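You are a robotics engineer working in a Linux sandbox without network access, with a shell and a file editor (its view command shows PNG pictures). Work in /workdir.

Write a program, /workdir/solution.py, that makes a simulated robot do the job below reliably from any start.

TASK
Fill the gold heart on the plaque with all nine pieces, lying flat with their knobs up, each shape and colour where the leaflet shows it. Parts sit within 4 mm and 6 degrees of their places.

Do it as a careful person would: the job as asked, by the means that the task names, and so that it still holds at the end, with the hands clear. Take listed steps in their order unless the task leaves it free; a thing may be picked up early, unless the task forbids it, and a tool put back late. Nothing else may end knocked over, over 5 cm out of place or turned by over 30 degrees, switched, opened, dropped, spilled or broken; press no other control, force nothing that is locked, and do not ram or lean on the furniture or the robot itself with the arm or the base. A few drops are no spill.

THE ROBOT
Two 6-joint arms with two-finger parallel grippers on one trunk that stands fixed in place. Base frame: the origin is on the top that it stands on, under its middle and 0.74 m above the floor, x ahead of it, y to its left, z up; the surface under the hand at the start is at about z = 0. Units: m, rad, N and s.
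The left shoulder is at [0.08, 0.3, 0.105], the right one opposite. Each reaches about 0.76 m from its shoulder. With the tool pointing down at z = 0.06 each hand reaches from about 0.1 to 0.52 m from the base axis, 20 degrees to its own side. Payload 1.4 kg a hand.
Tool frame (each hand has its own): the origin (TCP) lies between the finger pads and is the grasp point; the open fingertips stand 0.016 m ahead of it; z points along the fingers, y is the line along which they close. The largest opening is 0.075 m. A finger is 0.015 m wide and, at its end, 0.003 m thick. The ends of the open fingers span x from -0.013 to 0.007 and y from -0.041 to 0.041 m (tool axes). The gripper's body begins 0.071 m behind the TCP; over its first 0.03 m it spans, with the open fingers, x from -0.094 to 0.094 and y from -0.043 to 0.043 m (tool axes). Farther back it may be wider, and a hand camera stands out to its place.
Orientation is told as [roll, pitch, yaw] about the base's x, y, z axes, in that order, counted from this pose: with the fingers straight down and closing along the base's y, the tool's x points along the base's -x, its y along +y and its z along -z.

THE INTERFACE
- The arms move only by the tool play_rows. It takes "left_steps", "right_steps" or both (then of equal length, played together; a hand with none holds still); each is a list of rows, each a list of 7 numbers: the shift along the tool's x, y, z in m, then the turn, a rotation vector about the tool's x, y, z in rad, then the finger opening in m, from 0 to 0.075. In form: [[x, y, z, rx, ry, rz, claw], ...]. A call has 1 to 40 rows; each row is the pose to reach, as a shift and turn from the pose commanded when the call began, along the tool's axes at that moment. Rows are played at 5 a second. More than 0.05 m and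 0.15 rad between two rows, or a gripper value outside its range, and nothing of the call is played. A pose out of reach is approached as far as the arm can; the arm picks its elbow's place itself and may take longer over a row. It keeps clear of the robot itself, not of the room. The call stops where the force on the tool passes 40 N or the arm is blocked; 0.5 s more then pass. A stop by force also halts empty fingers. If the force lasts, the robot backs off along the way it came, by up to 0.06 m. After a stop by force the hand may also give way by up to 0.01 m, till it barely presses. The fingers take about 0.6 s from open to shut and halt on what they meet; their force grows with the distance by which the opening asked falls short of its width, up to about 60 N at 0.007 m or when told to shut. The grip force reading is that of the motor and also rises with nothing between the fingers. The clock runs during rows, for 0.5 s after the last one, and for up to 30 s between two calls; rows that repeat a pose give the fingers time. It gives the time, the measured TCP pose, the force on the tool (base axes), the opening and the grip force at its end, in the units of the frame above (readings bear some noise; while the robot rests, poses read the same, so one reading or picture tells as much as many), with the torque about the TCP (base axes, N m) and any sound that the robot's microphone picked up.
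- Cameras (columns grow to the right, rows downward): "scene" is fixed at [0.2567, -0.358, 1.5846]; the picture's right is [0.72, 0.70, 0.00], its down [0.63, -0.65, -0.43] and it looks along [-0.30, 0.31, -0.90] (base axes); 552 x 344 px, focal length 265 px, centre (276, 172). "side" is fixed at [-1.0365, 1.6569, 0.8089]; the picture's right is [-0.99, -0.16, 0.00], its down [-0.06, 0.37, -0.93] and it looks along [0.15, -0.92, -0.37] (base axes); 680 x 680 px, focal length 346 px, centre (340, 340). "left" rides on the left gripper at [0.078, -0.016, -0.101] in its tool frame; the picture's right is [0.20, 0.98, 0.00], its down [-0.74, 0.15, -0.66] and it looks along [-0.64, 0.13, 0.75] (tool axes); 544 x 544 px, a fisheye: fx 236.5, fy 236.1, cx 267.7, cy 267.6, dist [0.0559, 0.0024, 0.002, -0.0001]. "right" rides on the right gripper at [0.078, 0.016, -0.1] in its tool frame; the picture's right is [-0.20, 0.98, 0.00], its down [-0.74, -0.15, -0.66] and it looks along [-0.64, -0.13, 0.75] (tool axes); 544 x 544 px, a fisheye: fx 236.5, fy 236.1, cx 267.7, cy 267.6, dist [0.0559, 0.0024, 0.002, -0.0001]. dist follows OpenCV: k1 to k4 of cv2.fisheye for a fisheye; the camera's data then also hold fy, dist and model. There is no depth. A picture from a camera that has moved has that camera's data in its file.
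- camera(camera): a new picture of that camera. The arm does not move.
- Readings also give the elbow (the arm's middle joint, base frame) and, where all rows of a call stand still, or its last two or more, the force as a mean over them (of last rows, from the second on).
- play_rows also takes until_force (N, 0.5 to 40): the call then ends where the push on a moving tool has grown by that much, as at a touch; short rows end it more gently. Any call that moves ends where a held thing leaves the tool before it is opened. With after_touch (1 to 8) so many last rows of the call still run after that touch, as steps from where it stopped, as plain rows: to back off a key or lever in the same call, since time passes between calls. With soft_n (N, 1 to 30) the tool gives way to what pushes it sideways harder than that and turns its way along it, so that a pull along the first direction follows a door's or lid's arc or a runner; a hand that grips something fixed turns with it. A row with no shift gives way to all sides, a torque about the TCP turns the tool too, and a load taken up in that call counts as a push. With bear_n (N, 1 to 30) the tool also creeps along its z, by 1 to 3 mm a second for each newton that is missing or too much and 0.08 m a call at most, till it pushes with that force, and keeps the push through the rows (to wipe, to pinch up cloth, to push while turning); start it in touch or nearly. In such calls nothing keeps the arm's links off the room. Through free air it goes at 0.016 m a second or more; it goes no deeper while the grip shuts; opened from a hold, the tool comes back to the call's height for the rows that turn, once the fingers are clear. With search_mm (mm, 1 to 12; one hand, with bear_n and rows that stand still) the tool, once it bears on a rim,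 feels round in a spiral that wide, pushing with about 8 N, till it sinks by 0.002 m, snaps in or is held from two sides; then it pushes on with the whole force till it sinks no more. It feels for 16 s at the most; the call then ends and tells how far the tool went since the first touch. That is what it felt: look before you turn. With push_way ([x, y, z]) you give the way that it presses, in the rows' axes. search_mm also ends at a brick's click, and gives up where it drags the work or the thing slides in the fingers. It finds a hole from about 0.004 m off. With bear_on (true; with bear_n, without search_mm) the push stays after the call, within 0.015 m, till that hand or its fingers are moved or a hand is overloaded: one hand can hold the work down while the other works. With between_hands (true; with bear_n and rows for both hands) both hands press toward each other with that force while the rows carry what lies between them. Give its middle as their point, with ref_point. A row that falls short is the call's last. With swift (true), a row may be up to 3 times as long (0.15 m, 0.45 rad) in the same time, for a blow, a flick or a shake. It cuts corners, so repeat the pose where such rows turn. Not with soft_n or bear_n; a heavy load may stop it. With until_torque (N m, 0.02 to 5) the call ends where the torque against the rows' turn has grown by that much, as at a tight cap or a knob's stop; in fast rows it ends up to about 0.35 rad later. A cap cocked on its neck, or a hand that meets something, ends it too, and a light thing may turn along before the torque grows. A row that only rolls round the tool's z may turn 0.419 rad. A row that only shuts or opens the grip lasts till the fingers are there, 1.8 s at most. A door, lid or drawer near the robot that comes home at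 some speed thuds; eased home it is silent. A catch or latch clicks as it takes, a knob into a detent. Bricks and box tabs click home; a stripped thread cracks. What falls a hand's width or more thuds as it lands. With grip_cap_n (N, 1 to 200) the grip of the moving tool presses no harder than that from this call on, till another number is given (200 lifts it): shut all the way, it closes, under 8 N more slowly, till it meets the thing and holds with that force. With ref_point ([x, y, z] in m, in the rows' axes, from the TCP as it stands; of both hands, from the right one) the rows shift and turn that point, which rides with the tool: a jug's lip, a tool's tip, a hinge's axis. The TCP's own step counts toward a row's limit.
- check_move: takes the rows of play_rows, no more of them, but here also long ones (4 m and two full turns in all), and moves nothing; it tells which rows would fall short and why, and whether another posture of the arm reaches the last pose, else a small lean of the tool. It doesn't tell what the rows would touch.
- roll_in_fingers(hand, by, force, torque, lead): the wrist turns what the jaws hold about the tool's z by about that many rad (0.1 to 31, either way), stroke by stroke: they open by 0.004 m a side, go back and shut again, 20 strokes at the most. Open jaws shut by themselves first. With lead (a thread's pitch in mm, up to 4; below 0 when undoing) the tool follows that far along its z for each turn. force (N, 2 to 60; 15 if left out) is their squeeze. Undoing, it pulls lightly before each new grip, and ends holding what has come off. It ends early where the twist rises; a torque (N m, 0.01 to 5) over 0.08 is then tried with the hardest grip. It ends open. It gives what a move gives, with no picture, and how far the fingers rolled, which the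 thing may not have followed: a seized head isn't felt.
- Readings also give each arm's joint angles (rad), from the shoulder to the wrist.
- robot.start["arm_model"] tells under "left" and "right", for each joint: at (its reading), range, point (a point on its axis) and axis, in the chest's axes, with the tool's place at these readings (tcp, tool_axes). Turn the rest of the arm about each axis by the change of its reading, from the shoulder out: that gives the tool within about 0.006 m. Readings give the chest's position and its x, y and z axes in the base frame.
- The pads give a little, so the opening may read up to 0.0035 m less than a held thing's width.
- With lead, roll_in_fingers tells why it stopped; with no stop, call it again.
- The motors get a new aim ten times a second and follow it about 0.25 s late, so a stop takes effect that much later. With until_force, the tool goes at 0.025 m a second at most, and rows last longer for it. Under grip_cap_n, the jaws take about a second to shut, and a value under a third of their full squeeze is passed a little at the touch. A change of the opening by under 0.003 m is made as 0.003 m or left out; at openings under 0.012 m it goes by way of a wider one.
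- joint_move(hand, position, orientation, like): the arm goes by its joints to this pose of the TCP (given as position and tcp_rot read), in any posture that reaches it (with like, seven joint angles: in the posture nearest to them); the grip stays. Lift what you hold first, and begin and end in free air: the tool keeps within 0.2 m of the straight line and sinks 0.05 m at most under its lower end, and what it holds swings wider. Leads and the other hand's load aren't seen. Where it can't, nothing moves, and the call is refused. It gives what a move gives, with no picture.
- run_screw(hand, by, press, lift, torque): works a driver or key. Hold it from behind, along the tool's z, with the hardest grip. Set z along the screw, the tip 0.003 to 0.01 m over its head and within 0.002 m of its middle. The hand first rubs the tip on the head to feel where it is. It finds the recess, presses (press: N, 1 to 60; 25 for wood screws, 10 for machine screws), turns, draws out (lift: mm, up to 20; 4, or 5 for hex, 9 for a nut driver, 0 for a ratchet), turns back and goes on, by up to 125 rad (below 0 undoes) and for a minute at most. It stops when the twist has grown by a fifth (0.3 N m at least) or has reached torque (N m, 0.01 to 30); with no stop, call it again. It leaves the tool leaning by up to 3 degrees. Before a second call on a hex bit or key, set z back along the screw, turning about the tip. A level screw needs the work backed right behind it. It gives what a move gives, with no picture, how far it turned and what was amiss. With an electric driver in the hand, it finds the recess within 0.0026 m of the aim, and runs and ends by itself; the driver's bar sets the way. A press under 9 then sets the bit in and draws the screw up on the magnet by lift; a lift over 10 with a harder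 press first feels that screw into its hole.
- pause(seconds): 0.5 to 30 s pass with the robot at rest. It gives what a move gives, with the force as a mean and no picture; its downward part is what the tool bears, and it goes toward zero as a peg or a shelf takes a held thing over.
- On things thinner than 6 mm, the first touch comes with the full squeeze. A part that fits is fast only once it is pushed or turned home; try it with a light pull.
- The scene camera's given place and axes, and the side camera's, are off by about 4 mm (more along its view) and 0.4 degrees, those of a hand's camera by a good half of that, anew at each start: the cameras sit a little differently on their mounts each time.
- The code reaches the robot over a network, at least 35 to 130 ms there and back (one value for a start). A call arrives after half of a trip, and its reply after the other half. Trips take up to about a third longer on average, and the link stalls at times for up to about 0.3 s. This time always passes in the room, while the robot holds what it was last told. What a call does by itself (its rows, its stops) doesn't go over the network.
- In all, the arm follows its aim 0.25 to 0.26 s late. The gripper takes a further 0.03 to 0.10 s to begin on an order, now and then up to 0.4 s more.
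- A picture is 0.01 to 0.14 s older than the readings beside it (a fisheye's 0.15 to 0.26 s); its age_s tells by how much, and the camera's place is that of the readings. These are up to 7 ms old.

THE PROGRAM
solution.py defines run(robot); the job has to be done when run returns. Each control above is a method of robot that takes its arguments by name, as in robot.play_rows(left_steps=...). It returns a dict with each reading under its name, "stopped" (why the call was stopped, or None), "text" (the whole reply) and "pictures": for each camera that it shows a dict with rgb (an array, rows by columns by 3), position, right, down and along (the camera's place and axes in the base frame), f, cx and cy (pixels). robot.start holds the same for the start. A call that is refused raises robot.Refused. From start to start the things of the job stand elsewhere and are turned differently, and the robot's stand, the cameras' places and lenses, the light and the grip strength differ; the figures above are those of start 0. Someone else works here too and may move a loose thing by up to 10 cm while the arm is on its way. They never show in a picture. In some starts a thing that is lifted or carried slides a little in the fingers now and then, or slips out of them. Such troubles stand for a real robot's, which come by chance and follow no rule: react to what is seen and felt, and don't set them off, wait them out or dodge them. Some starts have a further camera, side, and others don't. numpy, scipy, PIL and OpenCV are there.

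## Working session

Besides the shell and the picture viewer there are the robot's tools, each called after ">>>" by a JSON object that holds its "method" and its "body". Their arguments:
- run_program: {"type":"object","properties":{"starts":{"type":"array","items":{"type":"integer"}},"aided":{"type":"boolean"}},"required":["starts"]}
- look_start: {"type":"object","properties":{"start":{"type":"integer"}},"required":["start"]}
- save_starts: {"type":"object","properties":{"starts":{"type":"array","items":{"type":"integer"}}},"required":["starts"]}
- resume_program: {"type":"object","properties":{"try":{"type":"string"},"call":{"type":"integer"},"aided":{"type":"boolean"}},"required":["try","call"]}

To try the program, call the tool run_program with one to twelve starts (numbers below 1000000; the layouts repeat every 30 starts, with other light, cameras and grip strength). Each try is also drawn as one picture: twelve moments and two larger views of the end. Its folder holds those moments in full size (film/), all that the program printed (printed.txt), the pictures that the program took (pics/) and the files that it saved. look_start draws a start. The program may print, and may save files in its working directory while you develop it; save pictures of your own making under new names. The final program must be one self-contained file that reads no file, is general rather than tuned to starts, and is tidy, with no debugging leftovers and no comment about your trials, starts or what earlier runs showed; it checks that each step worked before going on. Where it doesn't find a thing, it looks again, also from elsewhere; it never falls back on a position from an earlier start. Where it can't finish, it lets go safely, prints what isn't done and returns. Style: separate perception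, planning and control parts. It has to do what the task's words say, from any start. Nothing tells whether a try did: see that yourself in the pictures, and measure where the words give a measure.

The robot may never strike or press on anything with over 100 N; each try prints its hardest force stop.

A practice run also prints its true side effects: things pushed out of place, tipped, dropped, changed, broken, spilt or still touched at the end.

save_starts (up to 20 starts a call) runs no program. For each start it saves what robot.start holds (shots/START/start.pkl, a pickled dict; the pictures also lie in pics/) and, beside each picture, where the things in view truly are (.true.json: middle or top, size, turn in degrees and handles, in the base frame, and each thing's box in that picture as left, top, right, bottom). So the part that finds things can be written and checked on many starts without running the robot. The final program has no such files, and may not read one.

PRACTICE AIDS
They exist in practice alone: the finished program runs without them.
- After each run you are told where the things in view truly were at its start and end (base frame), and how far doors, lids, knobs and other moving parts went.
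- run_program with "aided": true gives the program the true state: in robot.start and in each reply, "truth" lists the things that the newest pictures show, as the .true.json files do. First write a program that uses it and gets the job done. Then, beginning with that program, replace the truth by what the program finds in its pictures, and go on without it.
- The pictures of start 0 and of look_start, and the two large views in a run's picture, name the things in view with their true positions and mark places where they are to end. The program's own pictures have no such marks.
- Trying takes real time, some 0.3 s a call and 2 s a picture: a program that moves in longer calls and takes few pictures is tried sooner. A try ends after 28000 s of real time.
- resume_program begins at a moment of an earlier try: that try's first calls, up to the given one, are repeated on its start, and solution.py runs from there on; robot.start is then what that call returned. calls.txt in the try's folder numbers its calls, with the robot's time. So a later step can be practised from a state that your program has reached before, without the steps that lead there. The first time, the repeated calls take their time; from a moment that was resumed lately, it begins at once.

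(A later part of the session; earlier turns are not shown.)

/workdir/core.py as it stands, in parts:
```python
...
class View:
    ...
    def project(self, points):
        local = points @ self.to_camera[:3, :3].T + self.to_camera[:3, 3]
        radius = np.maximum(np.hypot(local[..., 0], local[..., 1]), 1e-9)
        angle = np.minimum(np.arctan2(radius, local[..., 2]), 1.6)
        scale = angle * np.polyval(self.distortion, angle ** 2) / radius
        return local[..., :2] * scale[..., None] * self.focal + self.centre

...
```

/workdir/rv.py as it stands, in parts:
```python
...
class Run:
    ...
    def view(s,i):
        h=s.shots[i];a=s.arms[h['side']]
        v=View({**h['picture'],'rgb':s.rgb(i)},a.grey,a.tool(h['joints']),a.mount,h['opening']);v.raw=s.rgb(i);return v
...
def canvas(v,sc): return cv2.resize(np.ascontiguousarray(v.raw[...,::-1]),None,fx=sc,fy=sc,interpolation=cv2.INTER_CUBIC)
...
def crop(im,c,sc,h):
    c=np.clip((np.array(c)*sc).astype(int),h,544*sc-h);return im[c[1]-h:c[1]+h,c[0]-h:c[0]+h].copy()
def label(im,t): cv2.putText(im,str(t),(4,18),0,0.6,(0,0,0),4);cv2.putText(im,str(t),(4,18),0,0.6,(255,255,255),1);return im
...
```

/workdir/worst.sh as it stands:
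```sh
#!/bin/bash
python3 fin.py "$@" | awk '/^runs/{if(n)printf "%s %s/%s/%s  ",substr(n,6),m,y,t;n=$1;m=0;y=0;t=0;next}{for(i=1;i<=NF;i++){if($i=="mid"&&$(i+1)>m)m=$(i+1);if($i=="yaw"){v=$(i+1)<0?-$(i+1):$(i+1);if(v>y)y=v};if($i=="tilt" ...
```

>>> {"method": "run_program", "body": {"starts": [173,174,175,176,177,178], "aided": true}}

```text
start 173: the program ran to its end; ended at 1266 s after 554 calls; force stops 0; side effects: none; picture: runs/029_start173/film.png
truly, at the start (base frame, m): heart plaque middle [0.339, -0.006, 0.019], turned -90.0 degrees; teal square piece middle [0.271, 0.354, 0.021], turned 178.0 degrees; orange long piece middle [0.465, -0.258, 0.021], turned -90.0 degrees; purple slanted piece middle [0.403, 0.368, 0.021], turned -60.0 degrees; yellow triangle piece middle [0.28, -0.276, 0.021], turned -54.0 degrees; red quarter piece middle [0.36, -0.184, 0.021], turned 1.0 degrees; pink quarter piece middle [0.259, 0.26, 0.021], turned -91.0 degrees; blue quarter piece middle [0.504, -0.062, 0.021], turned -1.0 degrees; green wedge piece middle [0.492, 0.148, 0.021], turned 62.0 degrees; pink wedge piece middle [0.501, 0.082, 0.021], turned 79.0 degrees; cardboard base middle [0.283, 0.502, 0.005], turned 96.0 degrees; heart mosaic project board middle [0.384, -0.006, 0.005], turned -90.0 degrees; green paper tube middle [0.372, -0.306, -0.244], turned -90.0 degrees; purple paper tube middle [0.372, -0.196, -0.244], turned -90.0 degrees; short divider middle [0.362, 0.254, -0.263], turned -90.0 degrees; short divider middle [0.302, 0.254, -0.263], turned -90.0 degrees
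truly, at the end (base frame, m): heart plaque middle [0.339, -0.006, 0.019], turned -90.0 degrees; teal square piece middle [0.297, -0.006, 0.034], turned 90.0 degrees; orange long piece middle [0.347, -0.039, 0.034], turned -90.0 degrees; purple slanted piece middle [0.349, 0.011, 0.034], turned 91.0 degrees; yellow triangle piece middle [0.331, 0.044, 0.034], turned -89.0 degrees; red quarter piece middle [0.389, 0.029, 0.034], turned -89.0 degrees; pink quarter piece middle [0.365, 0.053, 0.034], turned -89.0 degrees; blue quarter piece middle [0.364, -0.065, 0.034], turned -92.0 degrees; green wedge piece middle [0.389, -0.058, 0.034], turned -90.0 degrees; pink wedge piece middle [0.389, -0.021, 0.034], turned -90.0 degrees; cardboard base middle [0.283, 0.502, 0.005], turned 96.0 degrees; heart mosaic project board middle [0.384, -0.006, 0.005], turned -90.0 degrees
[61 p24 160s] STOPPED inject orange long piece [437.4 232.8 139.6] 98.86
Setback: injected flip.
[113 p39 282s] STOPPED inject purple slanted piece [ 461.9 -297.9  146.3] 99.53
Setback: injected flip.
[139 p50 363s] TURN purple slanted piece right 0.92 [ 502.8  677.1 -537.3  491.5 -304.1   18.2] 0.15
[167 p58 432s] NOT SEATED 0
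[199 p70 488s] NOT CONFIRMED orange long piece
[199 p70 488s] NOT CONFIRMED purple slanted piece
[219 p78 531s] NOT SEATED 0
[230 p82 549s] NOT SEATED 1
Setback: no hand can take the purple slanted piece.
[287 p102 664s] STOPPED inject yellow triangle [388.3 285.9 133. ] 97.73
Setback: injected flip.
[330 p116 760s] STOPPED inject pink quarter [ 437.4 -271.4  133.9] 100.15
Setback: injected flip.
[369 p129 843s] STOPPED inject red quarter [461.9 285.9 136.9] 97.85
Setback: injected flip.
[417 p145 945s] STOPPED inject blue quarter [339.2 259.4 139.9] 102.11
Setback: injected flip.
[461 p164 1062s] TURN blue quarter left 0.97 [-647.4  336.1 -684.1  320.9  272.6   21.4] 0.15
All nine pieces lie in the heart.

start 174: the program ran to its end; ended at 1341 s after 537 calls; force stops 0; side effects: none; picture: runs/029_start174/film.png
truly, at the start (base frame, m): heart plaque middle [0.339, 0.094, 0.019], turned -90.0 degrees; teal square piece middle [0.267, 0.438, 0.021], turned -80.0 degrees; orange long piece middle [0.346, -0.201, 0.021], turned 153.0 degrees; purple slanted piece middle [0.46, 0.465, 0.021], turned -117.0 degrees; yellow triangle piece middle [0.247, -0.182, 0.021], turned 33.0 degrees; red quarter piece middle [0.511, 0.034, 0.021], turned 62.0 degrees; pink quarter piece middle [0.248, 0.28, 0.021], turned -13.0 degrees; blue quarter piece middle [0.505, 0.296, 0.021], turned 0.0 degrees; green wedge piece middle [0.375, 0.247, 0.021], turned 161.0 degrees; pink wedge piece middle [0.359, -0.087, 0.021], turned 158.0 degrees; heart mosaic project board middle [0.384, 0.094, 0.005], turned -90.0 degrees; cardboard base middle [0.264, 0.586, 0.005], turned 92.0 degrees; heart mosaic leaflet middle [0.676, 0.072, 0.133], turned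 -91.0 degrees; desk caddy project board middle [0.372, 0.094, -0.28], turned -90.0 degrees
truly, at the end (base frame, m): heart plaque middle [0.339, 0.094, 0.019], turned -90.0 degrees; teal square piece middle [0.297, 0.094, 0.034], turned -180.0 degrees; orange long piece middle [0.348, 0.061, 0.034], turned -90.0 degrees; purple slanted piece middle [0.348, 0.111, 0.034], turned 90.0 degrees; yellow triangle piece middle [0.331, 0.145, 0.034], turned -90.0 degrees; red quarter piece middle [0.388, 0.128, 0.034], turned -90.0 degrees; pink quarter piece middle [0.365, 0.152, 0.034], turned -90.0 degrees; blue quarter piece middle [0.364, 0.037, 0.034], turned -90.0 degrees; green wedge piece middle [0.389, 0.043, 0.034], turned -91.0 degrees; pink wedge piece middle [0.39, 0.078, 0.034], turned -92.0 degrees; cardboard base middle [0.264, 0.586, 0.005], turned 92.0 degrees; heart mosaic project board middle [0.384, 0.094, 0.005], turned -90.0 degrees
[58 p23 154s] STOPPED inject orange long piece [379.7 324.8 142.1] 98.26
Setback: injected flip.
[102 p37 255s] STOPPED time_s: 254.6 | left_position: [0.4686, -0.1307, 0.1552] | left_tcp_rot: [1.604, -0.054, -
Setback: left arm: stopped in row 5 (left hand): the held thing left the tool; the commanded pose is now the measured one.
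[164 p57 399s] STOPPED inject yellow triangle [453.4 324.8 131.9] 98.65
Setback: injected flip.
[188 p67 468s] TURN yellow triangle left 1.06 [ 304.6  779.7 -547.   489.8  334.4   12. ] 0.15
[236 p86 624s] TURN yellow triangle left 1.19 [-335.1  771.4 -540.9  474.8  359.8   17. ] 0.15
[280 p99 727s] STOPPED inject pink quarter [ 330.6 -179.4  139.5] 99.24
Setback: injected flip.
[325 p118 886s] TURN pink quarter right 0.85 [ 297.6 -542.6 -785.5  399.7 -139.4   22.1] 0.15
[384 p136 1029s] STOPPED inject red quarter [ 477.9 -126.3  147.8] 103.59
Setback: injected flip.
[442 p156 1152s] STOPPED inject blue quarter [ 428.8 -152.8  139.6] 97.65
Setback: injected flip.
All nine pieces lie in the heart.

start 175: the program ran to its end; ended at 883 s after 394 calls; force stops 0; side effects: none; picture: runs/029_start175/film.png
truly, at the start (base frame, m): heart plaque middle [0.339, 0.094, 0.019], turned -90.0 degrees; teal square piece middle [0.312, 0.437, 0.021], turned 98.0 degrees; orange long piece middle [0.379, -0.255, 0.021], turned -20.0 degrees; purple slanted piece middle [0.467, 0.385, 0.021], turned -17.0 degrees; yellow triangle piece middle [0.218, -0.063, 0.021], turned -108.0 degrees; red quarter piece middle [0.39, -0.088, 0.021], turned -60.0 degrees; pink quarter piece middle [0.266, 0.292, 0.021], turned 133.0 degrees; blue quarter piece middle [0.508, 0.234, 0.021], turned 68.0 degrees; green wedge piece middle [0.395, 0.277, 0.021], turned -90.0 degrees; pink wedge piece middle [0.512, 0.081, 0.021], turned 115.0 degrees; heart mosaic project board middle [0.384, 0.094, 0.005], turned -90.0 degrees; cardboard base middle [0.448, 0.593, 0.005], turned 107.0 degrees; heart mosaic leaflet middle [0.673, 0.106, 0.133], turned -90.0 degrees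; desk caddy project board middle [0.372, 0.094, -0.28], turned -90.0 degrees
truly, at the end (base frame, m): heart plaque middle [0.339, 0.094, 0.019], turned -90.0 degrees; teal square piece middle [0.297, 0.094, 0.034], turned -90.0 degrees; orange long piece middle [0.347, 0.061, 0.034], turned -90.0 degrees; purple slanted piece middle [0.347, 0.111, 0.034], turned -90.0 degrees; yellow triangle piece middle [0.33, 0.144, 0.034], turned -90.0 degrees; red quarter piece middle [0.388, 0.128, 0.034], turned -90.0 degrees; pink quarter piece middle [0.364, 0.151, 0.034], turned -90.0 degrees; blue quarter piece middle [0.364, 0.037, 0.034], turned -90.0 degrees; green wedge piece middle [0.39, 0.046, 0.034], turned -90.0 degrees; pink wedge piece middle [0.389, 0.079, 0.034], turned -90.0 degrees; cardboard base middle [0.448, 0.593, 0.005], turned 107.0 degrees; heart mosaic project board middle [0.384, 0.094, 0.005], turned -90.0 degrees
[35 p15 109s] STOPPED inject teal square [ 428.8 -175.4  147.3] 100.9
Setback: injected flip.
[75 p28 197s] STOPPED inject orange long piece [330.6 381.9 143.3] 101.98
Setback: injected flip.
[161 p58 367s] STOPPED time_s: 366.6 | left_position: [0.2721, 0.2939, 0.0814] | left_tcp_rot: [-0.033, 0.002, -1
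Setback: left arm: stopped in row 6 (left hand): the held thing left the tool; the commanded pose is now the measured one.
[173 p61 389s] STOPPED time_s: 389.4 | left_position: [0.2782, 0.2912, 0.0822] | left_tcp_rot: [-0.03, 0.009, -1.
Setback: left arm: stopped in row 6 (left hand): the held thing left the tool; the commanded pose is now the measured one.
[187 p65 426s] STOPPED inject pink quarter [ 477.9 -201.9  145.3] 97.66
Setback: injected flip.
[244 p83 556s] STOPPED inject red quarter [ 453.4 -148.8  141.3] 100.84
Setback: injected flip.
Setback: the fingers do not get round the knob of the pink wedge.
[360 p124 804s] STOPPED inject green wedge [ 355.2 -201.9  141.1] 98.52
Setback: injected flip.
All nine pieces lie in the heart.

start 176: the program ran to its end; ended at 702 s after 319 calls; force stops 0; side effects: none; picture: runs/029_start176/film.png
truly, at the start (base frame, m): heart plaque middle [0.366, 0.156, 0.019], turned -6.0 degrees; teal square piece middle [0.212, 0.506, 0.021], turned -173.0 degrees; orange long piece middle [0.354, -0.22, 0.021], turned -59.0 degrees; purple slanted piece middle [0.405, 0.529, 0.02], turned 0.0 degrees; red quarter piece middle [0.34, -0.038, 0.021], turned -60.0 degrees; pink quarter piece middle [0.193, 0.333, 0.021], turned 152.0 degrees; blue quarter piece middle [0.462, 0.349, 0.021], turned 125.0 degrees; green wedge piece middle [0.378, 0.308, 0.021], turned -179.0 degrees; pink wedge piece middle [0.437, -0.04, 0.021], turned -155.0 degrees; heart mosaic project board middle [0.334, 0.144, 0.005], turned -90.0 degrees; heart mosaic leaflet middle [0.618, 0.122, 0.133], turned -90.0 degrees; cardboard base middle [0.361, 0.641, 0.005], turned 92.0 degrees; desk caddy project board middle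 [0.322, 0.144, -0.28], turned -90.0 degrees
truly, at the end (base frame, m): heart plaque middle [0.366, 0.156, 0.019], turned -6.0 degrees; teal square piece middle [0.362, 0.114, 0.034], turned 84.0 degrees; orange long piece middle [0.4, 0.161, 0.034], turned -6.0 degrees; purple slanted piece middle [0.35, 0.166, 0.034], turned -6.0 degrees; yellow triangle piece middle [0.315, 0.153, 0.034], turned -6.0 degrees; red quarter piece middle [0.337, 0.208, 0.034], turned -6.0 degrees; pink quarter piece middle [0.311, 0.188, 0.034], turned -6.0 degrees; blue quarter piece middle [0.426, 0.175, 0.034], turned -7.0 degrees; green wedge piece middle [0.421, 0.199, 0.034], turned -7.0 degrees; pink wedge piece middle [0.387, 0.203, 0.034], turned -6.0 degrees; heart mosaic project board middle [0.334, 0.144, 0.005], turned -90.0 degrees; cardboard base middle [0.361, 0.641, 0.005], turned 92.0 degrees; heart mosaic leaflet middle [0.618, 0.122, 0.133], turned -90.0 degrees
[59 p24 159s] STOPPED inject orange long piece [254.1 433.9 142.3] 97.93
Setback: injected flip.
Setback: the fingers do not get round the knob of the pink quarter.
[221 p83 483s] NOT SEATED 0
[251 p93 547s] STOPPED inject pink wedge [401.4 -70.3 140.1] 97.9
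Setback: injected flip.
All nine pieces lie in the heart.

start 177: the program ran to its end; ended at 2318 s after 831 calls; force stops 0; side effects: none; picture: runs/029_start177/film.png
truly, at the start (base frame, m): heart plaque middle [0.339, 0.094, 0.019], turned -90.0 degrees; teal square piece middle [0.297, 0.461, 0.021], turned -53.0 degrees; orange long piece middle [0.355, -0.285, 0.022], turned -6.0 degrees; purple slanted piece middle [0.418, 0.47, 0.021], turned -65.0 degrees; yellow triangle piece middle [0.27, -0.129, 0.021], turned 118.0 degrees; red quarter piece middle [0.377, -0.128, 0.021], turned -93.0 degrees; pink quarter piece middle [0.264, 0.296, 0.021], turned -118.0 degrees; blue quarter piece middle [0.496, 0.267, 0.021], turned 41.0 degrees; green wedge piece middle [0.528, 0.055, 0.021], turned 148.0 degrees; pink wedge piece middle [0.49, -0.062, 0.021], turned 41.0 degrees; heart mosaic project board middle [0.384, 0.094, 0.005], turned -90.0 degrees; heart mosaic leaflet middle [0.672, 0.162, 0.133], turned -90.0 degrees; cardboard base middle [0.321, 0.594, 0.005], turned 98.0 degrees
truly, at the end (base frame, m): heart plaque middle [0.338, 0.093, 0.019], turned -90.0 degrees; teal square piece middle [0.296, 0.093, 0.034], turned -90.0 degrees; orange long piece middle [0.347, 0.06, 0.034], turned -90.0 degrees; purple slanted piece middle [0.348, 0.111, 0.034], turned -89.0 degrees; yellow triangle piece middle [0.33, 0.144, 0.034], turned -90.0 degrees; red quarter piece middle [0.389, 0.127, 0.034], turned -89.0 degrees; pink quarter piece middle [0.364, 0.151, 0.034], turned -89.0 degrees; blue quarter piece middle [0.364, 0.036, 0.034], turned -91.0 degrees; green wedge piece middle [0.389, 0.041, 0.034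], turned -91.0 degrees; pink wedge piece middle [0.389, 0.078, 0.034], turned -90.0 degrees; cardboard base middle [0.321, 0.594, 0.005], turned 98.0 degrees; heart mosaic project board middle [0.384, 0.094, 0.005], turned -90.0 degrees; heart mosaic leaflet middle [0.672, 0.162, 0.133], turned -90.0 degrees
[66 p27 164s] STOPPED inject orange long piece [359.7 359.4 139.1] 100.04
Setback: injected flip.
[109 p41 260s] STOPPED inject purple slanted piece [ 457.9 -171.4  139.4] 98.63
Setback: injected flip.
[153 p60 409s] TURN purple slanted piece right 1.03 [ 475.8 -651.5 -590.9  458.5 -186.5   19.8] 0.15
[201 p79 592s] TURN purple slanted piece right 1.13 [-356.6 -704.1 -614.1  450.5 -198.9   16. ] 0.15
Setback: the fingers did not shut on the purple slanted piece.
[245 p98 761s] TURN purple slanted piece right 1.14 [-337.8 -705.9 -622.6  449.2 -198.4   17.9] 0.15
[293 p117 938s] TURN purple slanted piece right 1.06 [ -43.4 -806.1 -590.2  453.8 -209.1   20.4] 0.15
[341 p136 1098s] TURN purple slanted piece right 1.06 [-194.6 -778.3 -596.9  449.3 -209.2   19. ] 0.15
[389 p155 1274s] TURN purple slanted piece right 1.11 [-353.2 -700.  -620.7  450.6 -198.3   19. ] 0.15
[437 p174 1446s] TURN purple slanted piece right 1.08 [-166.5 -775.2 -609.3  455.  -207.    18.2] 0.15
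[486 p190 1558s] NOT CONFIRMED orange long piece
[486 p190 1558s] NOT CONFIRMED purple slanted piece
[668 p256 1907s] STOPPED inject pink wedge [359.7 253.2 149.5] 99.4
Setback: injected flip.
[712 p275 2038s] TURN pink wedge left 1.16 [ 777.   494.3 -389.8  384.8  239.6   21.4] 0.15
[755 p288 2141s] STOPPED inject green wedge [359.7 332.8 144.6] 98.86
Setback: injected flip.
[772 p295 2182s] TURN green wedge left 1.14 [ 924.7  216.7 -313.1  366.1  366.9   16.1] 0.15
[794 p302 2239s] TURN green wedge left 1.16 [ 641.3 -696.3 -322.2  365.7  354.4   15.5] 0.15
All nine pieces lie in the heart.

start 178: the program ran to its end; ended at 644 s after 304 calls; force stops 0; side effects: none; picture: runs/029_start178/film.png
truly, at the start (base frame, m): heart plaque middle [0.289, 0.044, 0.019], turned -90.0 degrees; teal square piece middle [0.259, 0.344, 0.021], turned -70.0 degrees; orange long piece middle [0.476, -0.261, 0.021], turned -128.0 degrees; purple slanted piece middle [0.433, 0.341, 0.021], turned 136.0 degrees; yellow triangle piece middle [0.171, -0.139, 0.021], turned -132.0 degrees; red quarter piece middle [0.463, -0.054, 0.021], turned -133.0 degrees; pink quarter piece middle [0.223, 0.229, 0.021], turned 19.0 degrees; blue quarter piece middle [0.448, 0.168, 0.021], turned -113.0 degrees; green wedge piece middle [0.439, 0.245, 0.021], turned -18.0 degrees; pink wedge piece middle [0.481, 0.063, 0.021], turned -16.0 degrees; cardboard base middle [0.406, 0.531, 0.005], turned 85.0 degrees; heart mosaic project board middle [0.334, 0.044, 0.005], turned -90.0 degrees; heart mosaic leaflet middle [0.619, 0.044, 0.133], turned -90.0 degrees; short divider middle [0.252, 0.304, -0.263], turned -90.0 degrees
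truly, at the end (base frame, m): heart plaque middle [0.289, 0.044, 0.019], turned -90.0 degrees; teal square piece middle [0.247, 0.044, 0.034], turned -90.0 degrees; orange long piece middle [0.297, 0.011, 0.034], turned -90.0 degrees; purple slanted piece middle [0.298, 0.061, 0.034], turned 90.0 degrees; red quarter piece middle [0.34, 0.079, 0.034], turned -90.0 degrees; pink quarter piece middle [0.314, 0.102, 0.034], turned -89.0 degrees; blue quarter piece middle [0.314, -0.013, 0.034], turned -90.0 degrees; green wedge piece middle [0.337, -0.006, 0.034], turned -90.0 degrees; cardboard base middle [0.406, 0.531, 0.005], turned 85.0 degrees; heart mosaic project board middle [0.334, 0.044, 0.005], turned -90.0 degrees
[34 p15 108s] STOPPED inject teal square [ 270.6 -249.9  143.3] 98.86
Setback: injected flip.
Setback: right arm: row 34 (row 34: the arm would meet the other arm; short by 0.01 m and 0.0 rad).
[273 p96 580s] STOPPED inject green wedge [ 417.9 -170.3  125.9] 97.95
Setback: injected flip.
All nine pieces lie in the heart.
```

```bash
cd /workdir && ./worst.sh 029; python3 fin.py 029_start178 | head -14; grep -nE "TURN|pinched|SETBACK|=====|NOT" runs/029_start177/notes.txt | cut -c1-200 | head -60
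```

```text
029_start173 2.3/2/0  029_start174 2.1/2/0  029_start175 2.8/0/0  029_start176 2.6/1/0  029_start177 2.0/1.0/0  029_start178 3.2/1.0/0
runs/029_start178
   teal square            [-0.  -0.9  0. ] |0.9| mid 0.9 yaw 0.0 tilt 0
   orange long piece      [-0.9 -1.7  0. ] |1.9| mid 1.9 yaw 0.0 tilt 0
   purple slanted piece   [-0.  -0.9  0. ] |0.9| mid 0.9 yaw 0.0 tilt 0
   yellow triangle        [ 0.8 -1.9  0. ] |2.1| mid 2.1 yaw 0.0 tilt 0
   pink quarter           [ 0.  -1.9  0. ] |1.9| mid 1.8 yaw 1.0 tilt 0
   red quarter            [-1.1  0.1  0. ] |1.1| mid 1.1 yaw 0.0 tilt 0
   blue quarter           [-1.  -1.8  0. ] |2.1| mid 2.1 yaw 0.0 tilt 0
   pink wedge             [-1. -0.  0.] |1.0| mid 1.0 yaw 0.0 tilt 0
   green wedge            [-0.8 -3.   0. ] |3.2| mid 3.2 yaw 0.0 tilt 0
1:[27 p13 49s] ===== teal square left spot None cost 0.19
20:[55 p23 132s] ===== orange long piece right spot None cost 2.44
26:[68 p27 172s] SETBACK injected flip
27:[72 p28 179s] ===== orange long piece left spot None cost 0.14
49:[101 p38 235s] ===== purple slanted piece left spot None cost 0.22
54:[111 p41 269s] SETBACK injected flip
55:[153 p60 409s] TURN purple slanted piece right 1.03 [ 475.8 -651.5 -590.9  458.5 -186.5   19.8] 0.15
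56:[156 p60 426s] pinched 6.9
57:[201 p79 592s] TURN purple slanted piece right 1.13 [-356.6 -704.1 -614.1  450.5 -198.9   16. ] 0.15
58:[204 p79 611s] pinched 21.9
59:[204 p79 611s] SETBACK the fingers did not shut on the purple slanted piece
60:[245 p98 761s] TURN purple slanted piece right 1.14 [-337.8 -705.9 -622.6  449.2 -198.4   17.9] 0.15
61:[248 p98 779s] pinched 7.2
62:[293 p117 938s] TURN purple slanted piece right 1.06 [ -43.4 -806.1 -590.2  453.8 -209.1   20.4] 0.15
63:[296 p117 955s] pinched 7.2
64:[341 p136 1098s] TURN purple slanted piece right 1.06 [-194.6 -778.3 -596.9  449.3 -209.2   19. ] 0.15
65:[344 p136 1116s] pinched 7.2
66:[389 p155 1274s] TURN purple slanted piece right 1.11 [-353.2 -700.  -620.7  450.6 -198.3   19. ] 0.15
67:[392 p155 1291s] pinched 7.2
68:[437 p174 1446s] TURN purple slanted piece right 1.08 [-166.5 -775.2 -609.3  455.  -207.    18.2] 0.15
69:[440 p174 1463s] pinched 6.9
70:[447 p175 1480s] ===== purple slanted piece right spot None cost 2.77
107:[486 p190 1558s] NOT CONFIRMED orange long piece
108:[486 p190 1558s] NOT CONFIRMED purple slanted piece
109:[488 p191 1560s] ===== purple slanted piece left spot [359.7 279.8] cost 4.7
114:[500 p195 1589s] ===== orange long piece left spot None cost 0.13
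127:[523 p203 1631s] ===== purple slanted piece left spot None cost 0.14
149:[551 p213 1679s] ===== yellow triangle left spot None cost 2.87
170:[577 p223 1728s] ===== pink quarter left spot None cost 0.22
190:[602 p232 1772s] ===== red quarter left spot None cost 4.3
214:[629 p242 1820s] ===== blue quarter left spot None cost 0.9
237:[656 p252 1873s] ===== pink wedge right spot [261.5 -65.2] cost 6.63
243:[670 p256 1916s] SETBACK injected flip
244:[712 p275 2038s] TURN pink wedge left 1.16 [ 777.   494.3 -389.8  384.8  239.6   21.4] 0.15
245:[715 p275 2051s] pinched 6.9
246:[722 p276 2068s] ===== pink wedge left spot None cost 0.88
269:[747 p285 2117s] ===== green wedge left spot [335.2 253.2] cost 8.18
274:[757 p288 2148s] SETBACK injected flip
275:[772 p295 2182s] TURN green wedge left 1.14 [ 924.7  216.7 -313.1  366.1  366.9   16.1] 0.15
276:[775 p295 2196s] pinched 6.9
277:[794 p302 2239s] TURN green wedge left 1.16 [ 641.3 -696.3 -322.2  365.7  354.4   15.5] 0.15
278:[797 p302 2252s] pinched 6.9
279:[804 p303 2268s] ===== green wedge left spot None cost 0.73
```

```bash
cd /workdir && cat src/p3_planning.py
```

```text
# ======================================================================================
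# Planning
# ======================================================================================

Transfer = namedtuple('Transfer', 'side grasp spot cost')
Turning = namedtuple('Turning', 'entry grasp spot')
AZIMUTH, SHOULDER, ELBOW, PITCH, SWING, ROLL = range(6)
LEAST_SLACK, LEAST_ELBOW = 0.04, 0.25
PAD = np.array([-0.001, 0.0, 0.008])    # the point between the pads that goes on the knob's axis
TIP_GAP = 0.003                         # between the fingertips and the plate
PICK_OPENING, RELEASE_OPENING = 0.028, 0.022
ENTRY_TILT, ENTRY_PLAY = 0.17, 0.0035   # of a piece that enters the heart corner first
PINCH_OPENING, PINCH_RADIUS = 0.036, 0.010  # for a tumbled piece; from its knob's axis to the fingertips
PINCH_SKEWS = np.linspace(-0.75, 0.75, 11)
RIGHTED_TILT = 0.85                     # at which that piece is let go
CARRY_HEIGHT = 0.062                    # of a piece's underside
# Balls on the left hand (centre, radius) that the upper arm's axis has to stay out of.
HAND_BALLS = np.array([(0.077, -0.017, -0.121, 0.065), (-0.051, 0, -0.069, 0.11), (0, -0.054, -0.058, 0.058),
                       (0, 0.054, -0.058, 0.058), (0, -0.037, 0, 0.055), (0, 0.037, 0, 0.055)])
GRASP_YAWS = np.radians(np.arange(0, 360, 15))
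GRASP_LEANS = np.radians([-32, -24, -16, -8, 0, 10, 20])
STEEP, STEEP_LEANS = 0.3, np.radians([-40, -28, -14, 0, 14, 28, 40])    # for a piece that leans more than that


class Kinematics:
    """One arm. Its joints count from a pose with all links upright and the tool along them."""

    def __init__(self, start, side):
        model, real = start['arm_model'][side], [0, 1, 3, 4, 5, 6]
        points, axes = np.array(model['point'])[real] + start['chest position'], np.array(model['axis'])[real]
        tool = pose(np.array(model['tool_axes']).T, np.add(model['tcp'], start['chest position']))
        wrist = points[4] + axes[4] * ((points[3] - points[4]) @ axes[4])
        self.base = points[0, :2]
        self.shoulder = norm(points[1, :2] - self.base), points[1, 2]
        self.links = norm(np.diff([*points[1:4], wrist], axis=0))
        self.hand = shift(*-apply(inv(tool), wrist[None])[0])
        joints = self.joints(tool)
        spins = self.jacobian(joints, tool)[3:].T @ tool[:3, :3].T
        ends = np.array(model['range'])[real] - np.array(model['at'])[real, None]
        self.low, self.high = np.sort(joints[:, None] + np.sign((spins * axes).sum(1))[:, None] * ends).T

    def upper_arm(self, joints):
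        shoulder = planar(*self.base, 0, joints[..., AZIMUTH]) @ shift(self.shoulder[0], 0, self.shoulder[1])
        return shoulder @ turn(1, joints[..., SHOULDER])

    def tool(self, joints):
        result = self.upper_arm(joints)
        for link, axis, joint in zip(self.links, (1, 1, 0), (ELBOW, PITCH, SWING)):
            result = result @ shift(0, 0, link) @ turn(axis, joints[..., joint])
        return result @ turn(2, joints[..., ROLL]) @ self.hand

    def joints(self, tool):
        """The joints for a tool pose or an array of them; beyond the reach, the elbow comes out straight."""
        wrist = tool @ inv(self.hand)
        offset = wrist[..., :2, 3] - self.base
        azimuth = np.arctan2(offset[..., 1], offset[..., 0])
        r = turn(2, -azimuth) @ wrist
        pitch = np.arctan2(r[..., 0, 2], r[..., 2, 2]) % (2 * np.pi)
        upper, fore, last = self.links
        out = norm(offset) - self.shoulder[0] - last * np.sin(pitch)
        up = wrist[..., 2, 3] - self.shoulder[1] - last * np.cos(pitch)
        elbow = np.arccos(np.clip((out ** 2 + up ** 2 - upper ** 2 - fore ** 2) / (2 * upper * fore), -1, 1))
        shoulder = np.arctan2(out, up) - np.arctan2(fore * np.sin(elbow), upper + fore * np.cos(elbow))
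        return np.stack([azimuth, shoulder, elbow, pitch - shoulder - elbow,
                         -np.arcsin(np.clip(r[..., 1, 2], -1, 1)), np.arctan2(r[..., 1, 0], r[..., 1, 1])], -1)

    def jacobian(self, joints, frame):
        """How a frame that rides with the tool moves, in its own axes, for each joint."""
        grip = inv(self.tool(joints)) @ frame
        return np.array([untwist(inv(frame) @ t @ grip) for t in self.tool(joints + 1e-5 * np.eye(6))]).T / 1e-5

    def loads(self, joints):
        """Each joint's friction against its usual one: the shoulder's grows with the arm's lever."""
        lever = np.sin(np.cumsum(joints[..., SHOULDER:PITCH], -1)) @ self.links[:2]
        return np.where(np.arange(6) == SHOULDER, np.maximum(lever / 0.4, 0.4)[..., None], 1.0)

    def slack(self, joints):
        """How far the joints are from the nearest end of a range."""
        return np.minimum(np.minimum(joints - self.low, self.high - joints).min(-1), joints[..., ELBOW] - LEAST_ELBOW)

    def own_gap(self, joints):
        """How near the hand comes to the upper arm."""
        centres = HAND_BALLS[:, :3] * (1, np.sign(self.base[1]), 1)
        local = apply(inv(self.upper_arm(joints)) @ self.tool(joints), centres)
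        return (norm(local - np.clip(local[..., 2:], 0, self.links[0]) * Z) - HAND_BALLS[:, 3]).min(-1)


def grasp_pose(yaw, lean):
    """The tool's pose in a piece's frame, holding the knob."""
    tips = FINGER[0, 1:3] - PAD[0]
    depth = (FINGER[0, 0] - PAD[2]) * np.cos(lean) + np.maximum(*(-x * np.sin(lean) for x in tips))
    return turn(2, yaw) @ shift(0, 0, PLATE + TIP_GAP + depth) @ turn(1, lean) @ TOOL_DOWN @ shift(*-PAD)


def raised(tool, height):
    return shift(0, 0, height) @ tool


def stand_gap(arm, points):
    """For each set of points, how near it comes to the arms' feet or to the trunk."""
    feet = np.maximum(points[..., 0] - arm.kinematics.base[0] - 0.05, points[..., 2] - 0.08)
    return np.minimum(feet, norm(points[..., :2]) - 0.07).min(-1)


def tipped(corner, forward, height, tilt):
    """A piece's pose against its place, with that corner so far forward and up, and the rest tilted up behind it."""
    return corner.frame @ shift(forward, 0, height) @ turn(1, tilt) @ inv(corner.frame)


def pose_costs(arm, scene, piece, placed, grasps, opening=PICK_OPENING):
    """How awkward it is for an arm to hold a piece there with each grasp; infinite where it can't."""
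    tools = placed @ grasps
    joints = arm.joints_for(tools)
    lifted = arm.joints_for(raised(tools, np.maximum(CARRY_HEIGHT - placed[..., 2, 3], 0.02)))
    slack = np.minimum(arm.kinematics.slack(joints), arm.kinematics.slack(lifted))
    fits = slack > LEAST_SLACK
    costs = np.full(fits.shape, np.inf)
    if fits.any():
        points = apply(tools[fits], hand_points(opening))
        room = np.minimum(scene.clearance(points, piece), scene.room_gap(points) - 0.006)
        own = np.min([arm.kinematics.own_gap(q[fits]) for q in (joints, lifted)] + [stand_gap(arm, points)], 0)
        room = np.minimum(room, 0.25 * (own - 0.008))
        strains = [np.maximum(1.0 - joints[fits][:, ELBOW], 0) / 0.5, tilt_of(tools[fits] @ TOOL_DOWN) / 0.4,
                   np.maximum(0.007 - room, 0) / 0.003, np.maximum(0.25 - slack[fits], 0) / 0.1,
                   joints[fits][:, ROLL] / 2.2]
        costs[fits] = np.where(room > 0, np.square(strains).sum(0), np.inf)
    return costs


def seating_costs(arm, scene, piece, grasps, corner):
    """The same for putting a piece into the heart with that corner first."""
    slot = scene.plaque @ piece.slot
    entry = slot @ tipped(corner, -corner.mitre * ENTRY_PLAY, RIM / 2, ENTRY_TILT)
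    return (1.5 * pose_costs(arm, scene, piece, slot, grasps, RELEASE_OPENING)
            + 0.7 * pose_costs(arm, scene, piece, entry, grasps, 2 * KNOB_RADIUS))


def same_looks(piece):
    return turn(2, 2 * np.pi * np.arange(piece.symmetry) / piece.symmetry)


def plan_transfer(arms, scene, piece, shunned=(), aside=False):
    """The next move of a loose piece: into the heart (spot None), or to a spot from where that is easier.

    A piece that is to go `aside`, or that leans steeply, is laid on the mat in any case.
    """
    start = scene.loose[piece]
    steep = tilt_of(start) > STEEP
    grasps = grasp_pose(GRASP_YAWS[:, None], STEEP_LEANS if steep else GRASP_LEANS)
    picks = {side: pose_costs(arm, scene, piece, start, grasps) for side, arm in arms.items()}
    for side, tool in shunned:
        moves = inv(tool) @ start @ grasps
        picks[side] += 5 * ((norm(moves[..., :3, 3]) < 0.03) & (np.trace(moves, axis1=-2, axis2=-1) > 3.85))
    places = {side: seating_costs(arm, scene, piece, same_looks(piece)[:, None, None] @ grasps, piece.corners[0]).min(0)
              for side, arm in arms.items()}

    def best(side, costs, spot):
        index = np.unravel_index(costs.argmin(), costs.shape)
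        return Transfer(side, grasps[index], spot, costs[index])

    plans = [best(side, picks[side] + places[side] + (np.inf if aside or steep else 0), None) for side in arms]
    detour = 4.0
    if min(plan.cost for plan in plans) > detour + min(costs.min() for costs in places.values()):
        count = len(GRASP_YAWS)
        turned = (np.arange(count)[:, None] + np.arange(count)) % count
        spots = scene.free_spots(piece)
        rests = {side: pose_costs(arm, scene, piece, shift(*spots.T)[:, None, None], grasps)[:, turned]
                 for side, arm in arms.items()}
        onward = np.min([(rests[side] + places[side]).min((2, 3)) for side in arms], 0)
        distance = norm(spots[:, :2] - scene.plaque[:2, 3])[:, None]
        onward = np.minimum(onward, 40 + 40 * distance) + 3 * distance + detour
        for side in arms if len(spots) else ():
            totals = (rests[side] + picks[side]).min((2, 3)) + onward
            spot, yaw = np.unravel_index(totals.argmin(), totals.shape)
            plans.append(best(side, rests[side][spot, yaw] + picks[side] + onward[spot, yaw],
                              planar(*spots[spot], GRASP_YAWS[yaw])))
    plan = min(plans, key=lambda plan: plan.cost)
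    return plan if np.isfinite(plan.cost) else None


def nearest_rest(arm, scene, piece, here, grasp, attitude=np.eye(4)):
    """The nearest pose on the mat, turned any way, to which an arm can bring a piece with that grasp; or None."""
    spots = shift(*scene.free_spots(piece).T)[:, None] @ turn(2, GRASP_YAWS) @ attitude
    costs = pose_costs(arm, scene, piece, spots, grasp) + 10 * norm(spots[..., :2, 3] - here[:2, 3])
    return spots[np.unravel_index(costs.argmin(), costs.shape)] if np.isfinite(costs).any() else None


def plan_turning(arm, scene, piece, start):
    """How to pinch a tumbled piece by its faces, and a pose from which it then sinks on its bottom; or None.

    Where the hand can't lie along the slope it comes in askew, and the piece turns as the fingers shut.
    """
    ways, askew = GRASP_YAWS[:, None, None], PINCH_SKEWS[:, None]
    tips = turn(2, ways) @ shift(PINCH_RADIUS, 0, PLATE / 2) @ turn(1, -np.pi / 2) @ turn(2, np.radians([-90, 90]))
    to_tool = shift(0, 0, -FINGER[0, 0])
    overlaps = np.vectorize(piece.reach)(ways) - PINCH_RADIUS
    costs = pose_costs(arm, scene, piece, start, tips @ turn(0, askew) @ to_tool, PINCH_OPENING)
    costs += 60 * askew ** 2 + np.where(overlaps > 0.006, 0.1 / overlaps, np.inf)
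    way, skew, finger = np.unravel_index(costs.argmin(), costs.shape)
    entry, grasp = (tips[way, 0, finger] @ turn(0, angle) @ to_tool for angle in (PINCH_SKEWS[skew], 0))
    spot = nearest_rest(arm, scene, piece, start, grasp, piece.stood(GRASP_YAWS[way], -RIGHTED_TILT))
    return Turning(entry, grasp, spot) if spot is not None and np.isfinite(costs.min()) else None


def overview(arm, outward):
    """A high tool pose near the arm's foot that looks over the table, turned that far toward the arm's own side."""
    azimuth = outward * np.sign(arm.kinematics.base[1])
    return planar(*arm.kinematics.base, 0, azimuth) @ shift(0.26, 0, 0.2) @ turn(1, -0.5) @ TOOL_DOWN


def viewpoint(arm, scene, target, distance, heading=0.0):
    """A tool pose whose camera sees the target clear of the fingers, as steeply as the arm allows; or None."""
    outward = np.subtract(target[:2], arm.kinematics.base)
    bearing = np.arctan2(outward[1], outward[0])
    leans, turns = np.meshgrid(np.arange(0, 0.75, 0.05), heading * np.linspace(1, 0, 5))
    tools = turn(2, bearing) @ turn(1, -leans.ravel()) @ turn(2, turns.ravel()) @ TOOL_DOWN
    sight = tools[:, :3, :3] @ np.array([-np.sin(0.25), 0, np.cos(0.25)])
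    tools = shift(*(target - distance * sight).T) @ tools @ shift(*-arm.mount[:3, 3])
    points = apply(tools, hand_points(OPEN))
    joints = arm.joints_for(tools)
    fits = (arm.kinematics.slack(joints) > 0.08) & (joints[:, ELBOW] > 0.6) & (points[..., 2].min(1) > 0.065)
    fits &= (scene.room_gap(points) > 0.03) & (stand_gap(arm, points) > 0.02)
    fits &= arm.kinematics.own_gap(joints) > 0.03
    return tools[fits.argmax()] if fits.any() else None


def calibrate(arms, sightings):
    """Sets the arms' joint zeros so that all sightings show one level plaque at its known height."""
    def misses(x):
        plaque = inv(planar(x[12], x[13], FLOOR, x[14]))
        zeros = dict(zip(arms, x[:12].reshape(2, 6)))
        poses = [plaque @ arms[side].kinematics.tool(joints + zeros[side]) @ seen for side, joints, seen in sightings]
        noise = (0.002, 0.002, 0.001, 0.004, 0.004, 0.01)
        return np.concatenate([untwist(placed) / noise for placed in poses] + [x[:12] / 0.035])

    side, joints, seen = sightings[-1]
    last = arms[side].kinematics.tool(joints) @ seen
    x = np.r_[np.zeros(12), last[:2, 3], yaw_of(last)]
    for loss in ('soft_l1', 'cauchy'):
        x = least_squares(misses, x, loss=loss, f_scale=2.0, x_scale=0.01).x
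    for arm, zeros in zip(arms.values(), x[:12].reshape(2, 6)):
        arm.zeros = zeros
```

```bash
cd /workdir && cat > t_177.py <<'E'
from rv import *
r=Run('029_start177')
ims=[]
for i in (57,59,76,78,95,97,114,116,133,135,171,173):
    v=r.view(i);h=r.shots[i]
    t=[x for x in (h['truth'] or []) if 'purple sl' in str(x)]
    print(i,h['call'],str(t)[:300])
    im=canvas(v,3)
    c=v.project(np.array([[0.453,-0.2,0.02]]))[0]
    ims.append(label(crop(im,c,3,200),i))
cv2.imwrite('v/a.png',np.vstack([np.hstack(ims[k:k+4]) for k in (0,4,8)]))
E
python3 t_177.py; sed -n 150,265p src/p1_geometry.py
```

```text
57 149 [{'name': 'purple slanted piece', 'centre': [0.475, -0.195, 0.02], 'size': [0.033, 0.1, 0.024], 'yaw': 125.0, 'tilt': 125, 'foot_top_z': [0.0, 0.041]}]
59 153 [{'name': 'purple slanted piece', 'centre': [0.475, -0.195, 0.02], 'size': [0.033, 0.1, 0.024], 'yaw': 125.0, 'tilt': 125, 'foot_top_z': [0.0, 0.041]}]
76 197 [{'name': 'purple slanted piece', 'centre': [0.457, -0.208, 0.02], 'size': [0.033, 0.1, 0.024], 'yaw': 63.0, 'tilt': 125, 'foot_top_z': [0.0, 0.041]}]
78 201 [{'name': 'purple slanted piece', 'centre': [0.457, -0.208, 0.02], 'size': [0.033, 0.1, 0.024], 'yaw': 63.0, 'tilt': 125, 'foot_top_z': [0.0, 0.041]}]
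95 241 [{'name': 'purple slanted piece', 'centre': [0.457, -0.208, 0.02], 'size': [0.033, 0.1, 0.024], 'yaw': 64.0, 'tilt': 125, 'foot_top_z': [0.0, 0.041]}]
97 245 [{'name': 'purple slanted piece', 'centre': [0.457, -0.208, 0.02], 'size': [0.033, 0.1, 0.024], 'yaw': 64.0, 'tilt': 125, 'foot_top_z': [0.0, 0.041]}]
114 289 [{'name': 'purple slanted piece', 'centre': [0.466, -0.219, 0.02], 'size': [0.033, 0.1, 0.024], 'yaw': 87.0, 'tilt': 125, 'foot_top_z': [0.0, 0.041]}]
116 293 [{'name': 'purple slanted piece', 'centre': [0.466, -0.219, 0.02], 'size': [0.033, 0.1, 0.024], 'yaw': 87.0, 'tilt': 125, 'foot_top_z': [0.0, 0.041]}]
133 337 [{'name': 'purple slanted piece', 'centre': [0.46, -0.218, 0.02], 'size': [0.033, 0.1, 0.024], 'yaw': 76.0, 'tilt': 125, 'foot_top_z': [0.0, 0.041]}]
135 341 [{'name': 'purple slanted piece', 'centre': [0.46, -0.218, 0.02], 'size': [0.033, 0.1, 0.024], 'yaw': 76.0, 'tilt': 125, 'foot_top_z': [0.0, 0.041]}]
171 433 [{'name': 'purple slanted piece', 'centre': [0.465, -0.217, 0.02], 'size': [0.033, 0.1, 0.024], 'yaw': 79.0, 'tilt': 125, 'foot_top_z': [0.0, 0.041]}]
173 437 [{'name': 'purple slanted piece', 'centre': [0.465, -0.217, 0.02], 'size': [0.033, 0.1, 0.024], 'yaw': 79.0, 'tilt': 125, 'foot_top_z': [0.0, 0.041]}]
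# A frame on a corner with x pointing out of it, and how far it has to draw back for each mm of play at its sides.
Corner = namedtuple('Corner', 'frame mitre')


def level_edges(outline, z, drop, colour):
    """The upper edges of walls that are `drop` high."""
    points, normals = outline
    return Edges(at_height(points, z), at_height(normals, 0), np.full(len(points), drop),
                 np.tile(COLOURS[colour], (len(points), 1, 1)))


KNOB_EDGES = level_edges(arc(0, KNOB_RADIUS, 0.2, 2 * np.pi, 0.0015),
                         KNOB_TOP - BEVEL, KNOB_TOP - BEVEL - PLATE, 'wood')
KNOB = np.concatenate([at_height(KNOB_EDGES.points[::2, :2], z) for z in (PLATE, KNOB_TOP)])
KNOB_CORE = (KNOB[::2] + (PLATE + KNOB_TOP) / 2 * Z) / 2


def heart_sides(offset, step):
    radius = LOBE + offset
    centre = HEART_TIP + (UNIT, 3 * UNIT)
    tip = HEART_TIP - (0, offset * np.sqrt(2))
    flank = centre + radius * np.array([1, -1]) / np.sqrt(2)
    cusp = np.arccos(-UNIT / radius)
    return [line(tip, flank, step), arc(centre, radius, -np.pi / 4, cusp, step),
            arc(centre * (-1, 1), radius, np.pi - cusp, 1.25 * np.pi, step), line(flank * (-1, 1), tip, step)]


class Plaque:
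    """Its frame lies on the floor of the heart, with y from the tip toward the lobes."""

    name, colour, symmetry = 'plaque', 'gold', 1

    def __init__(self):
        corners = PLAQUE_HALF * np.array([(-1, -1), (1, -1), (1, 1), (-1, 1)])
        square = cornerless([line(a, b, 0.006) for a, b in zip(corners, np.roll(corners, -1, 0))])
        inner, normals = cornerless(heart_sides(RIM_INNER, 0.003))
        self.edges = Edges(*joined([
            level_edges((inner, -normals), RIM, RIM, 'gold'),
            level_edges(cornerless(heart_sides(RIM_OUTER, 0.003)), RIM, RIM, 'gold'),
            level_edges(square, 0, PLAQUE_THICKNESS, 'white')]))
        self.inside, around = (cornerless(heart_sides(o, 0.004))[0] for o in (0.006, 0.02))
        self.outside = np.r_[around, cornerless(heart_sides(-0.012, 0.008))[0]]
        self.radius = norm(self.outside).max()
        block = np.array(list(product((-0.006, 0.006), (-0.006, 0.006), (0, RIM))))
        self.rim_blocks = at_height(self.inside, 0)[:, None] + block

    @staticmethod
    def depth(points):
        """How far points lie inside the rim; too much near the cusp between the lobes."""
        folded = np.stack([np.abs(points[..., 0]), points[..., 1]], -1) - HEART_TIP - (UNIT, 3 * UNIT)
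        from_flank = (folded[..., 0] - folded[..., 1]) / np.sqrt(2)
        return LOBE + RIM_INNER - np.where(folded.sum(-1) > 0, norm(folded), from_flank)


class Piece:
    """Its frame lies under the knob on the bottom face, parallel to the plaque's when in place.

    Its corner `first` points into a nook that is there before it, and is aimed `push` beyond that nook.
    """

    def __init__(self, name, corners=None, sector=None, symmetry=1, first=0, push=0.004):
        self.name, self.colour, self.symmetry, self.push = name, name.split()[0], symmetry, push
        sides = self._sides(corners, sector)
        sides = sides[first:] + sides[:first]
        ring = np.concatenate([points for points, _ in sides])
        following = np.roll(ring, -1, 0)
        cross = ring[:, 0] * following[:, 1] - ring[:, 1] * following[:, 0]
        centroid = (ring + following).T @ cross / (3 * cross.sum())
        self.area, self.slot = cross.sum() / 2, shift(*centroid, 0)
        points, normals = cornerless(sides)
        points = points - centroid - INSET * normals
        self.edges = level_edges((points, normals), PLATE, PLATE - BEVEL, self.colour)
        self.inside, self.outside = points - 0.003 * normals, points + 0.004 * normals
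        self.normals, self.offsets = normals, (points * normals).sum(1)
        self.corners = [self._corner(a, b, centroid) for a, b in zip(sides[-1:] + sides, sides)]
        self.outline = np.r_[points, [corner.frame[:2, 3] for corner in self.corners]]
        self.radius = norm(self.outline).max()
        self.body = np.r_[at_height(self.outline, 0), at_height(self.outline, PLATE)]
        self.skin = self._skin()

    @staticmethod
    def _sides(corners, sector, step=0.002):
        if corners:
            corners = HEART_TIP + UNIT * np.array(corners)
            return [line(a, b, step) for a, b in zip(corners, np.roll(corners, -1, 0))]
        centre = HEART_TIP + UNIT * np.array(sector[0])
        bow = arc(centre, LOBE, *np.radians(sector[1:]), step)
        return [line(centre, bow[0][0], step), bow, line(bow[0][-1], centre, step)]

    @staticmethod
    def _corner(before, after, origin):
        mitre = np.linalg.solve([before[1][-1], after[1][0]], [1, 1])
        return Corner(planar(*(after[0][0] - origin - INSET * mitre), 0, np.arctan2(mitre[1], mitre[0])), norm(mitre))

    def _skin(self):
        """Points all over the plate, each with its normal times its share of the area."""
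        face = np.array(list(product(np.arange(-0.07, 0.07, 0.005), repeat=2)))
        face = face[self.distance(face) < -0.0005]
        areas = np.tile(self.area / len(face) * Z, (len(face), 1))
        wall = self.edges.points[::2] - PLATE / 2 * Z, self.edges.normals[::2] * PLATE * 0.004
        return joined([(at_height(face, PLATE), areas), (at_height(face, 0), -areas), wall])

    def distance(self, points):
        """How far points of the piece's plane lie outside its outline."""
        return (points[..., :2] @ self.normals.T - self.offsets).max(-1)

    def reach(self, way):
        """How far it is from the knob's axis to the outline in that direction."""
        return 1 / (self.normals @ (np.cos(way), np.sin(way)) / self.offsets).max()

    def stood(self, way, angle):
        """Its pose on level ground, turned over its side in that direction by that angle."""
        turned = turn(1, angle) @ turn(2, -way)
        return shift(0, 0, -apply(turned, self.body)[:, 2].min()) @ turned
```

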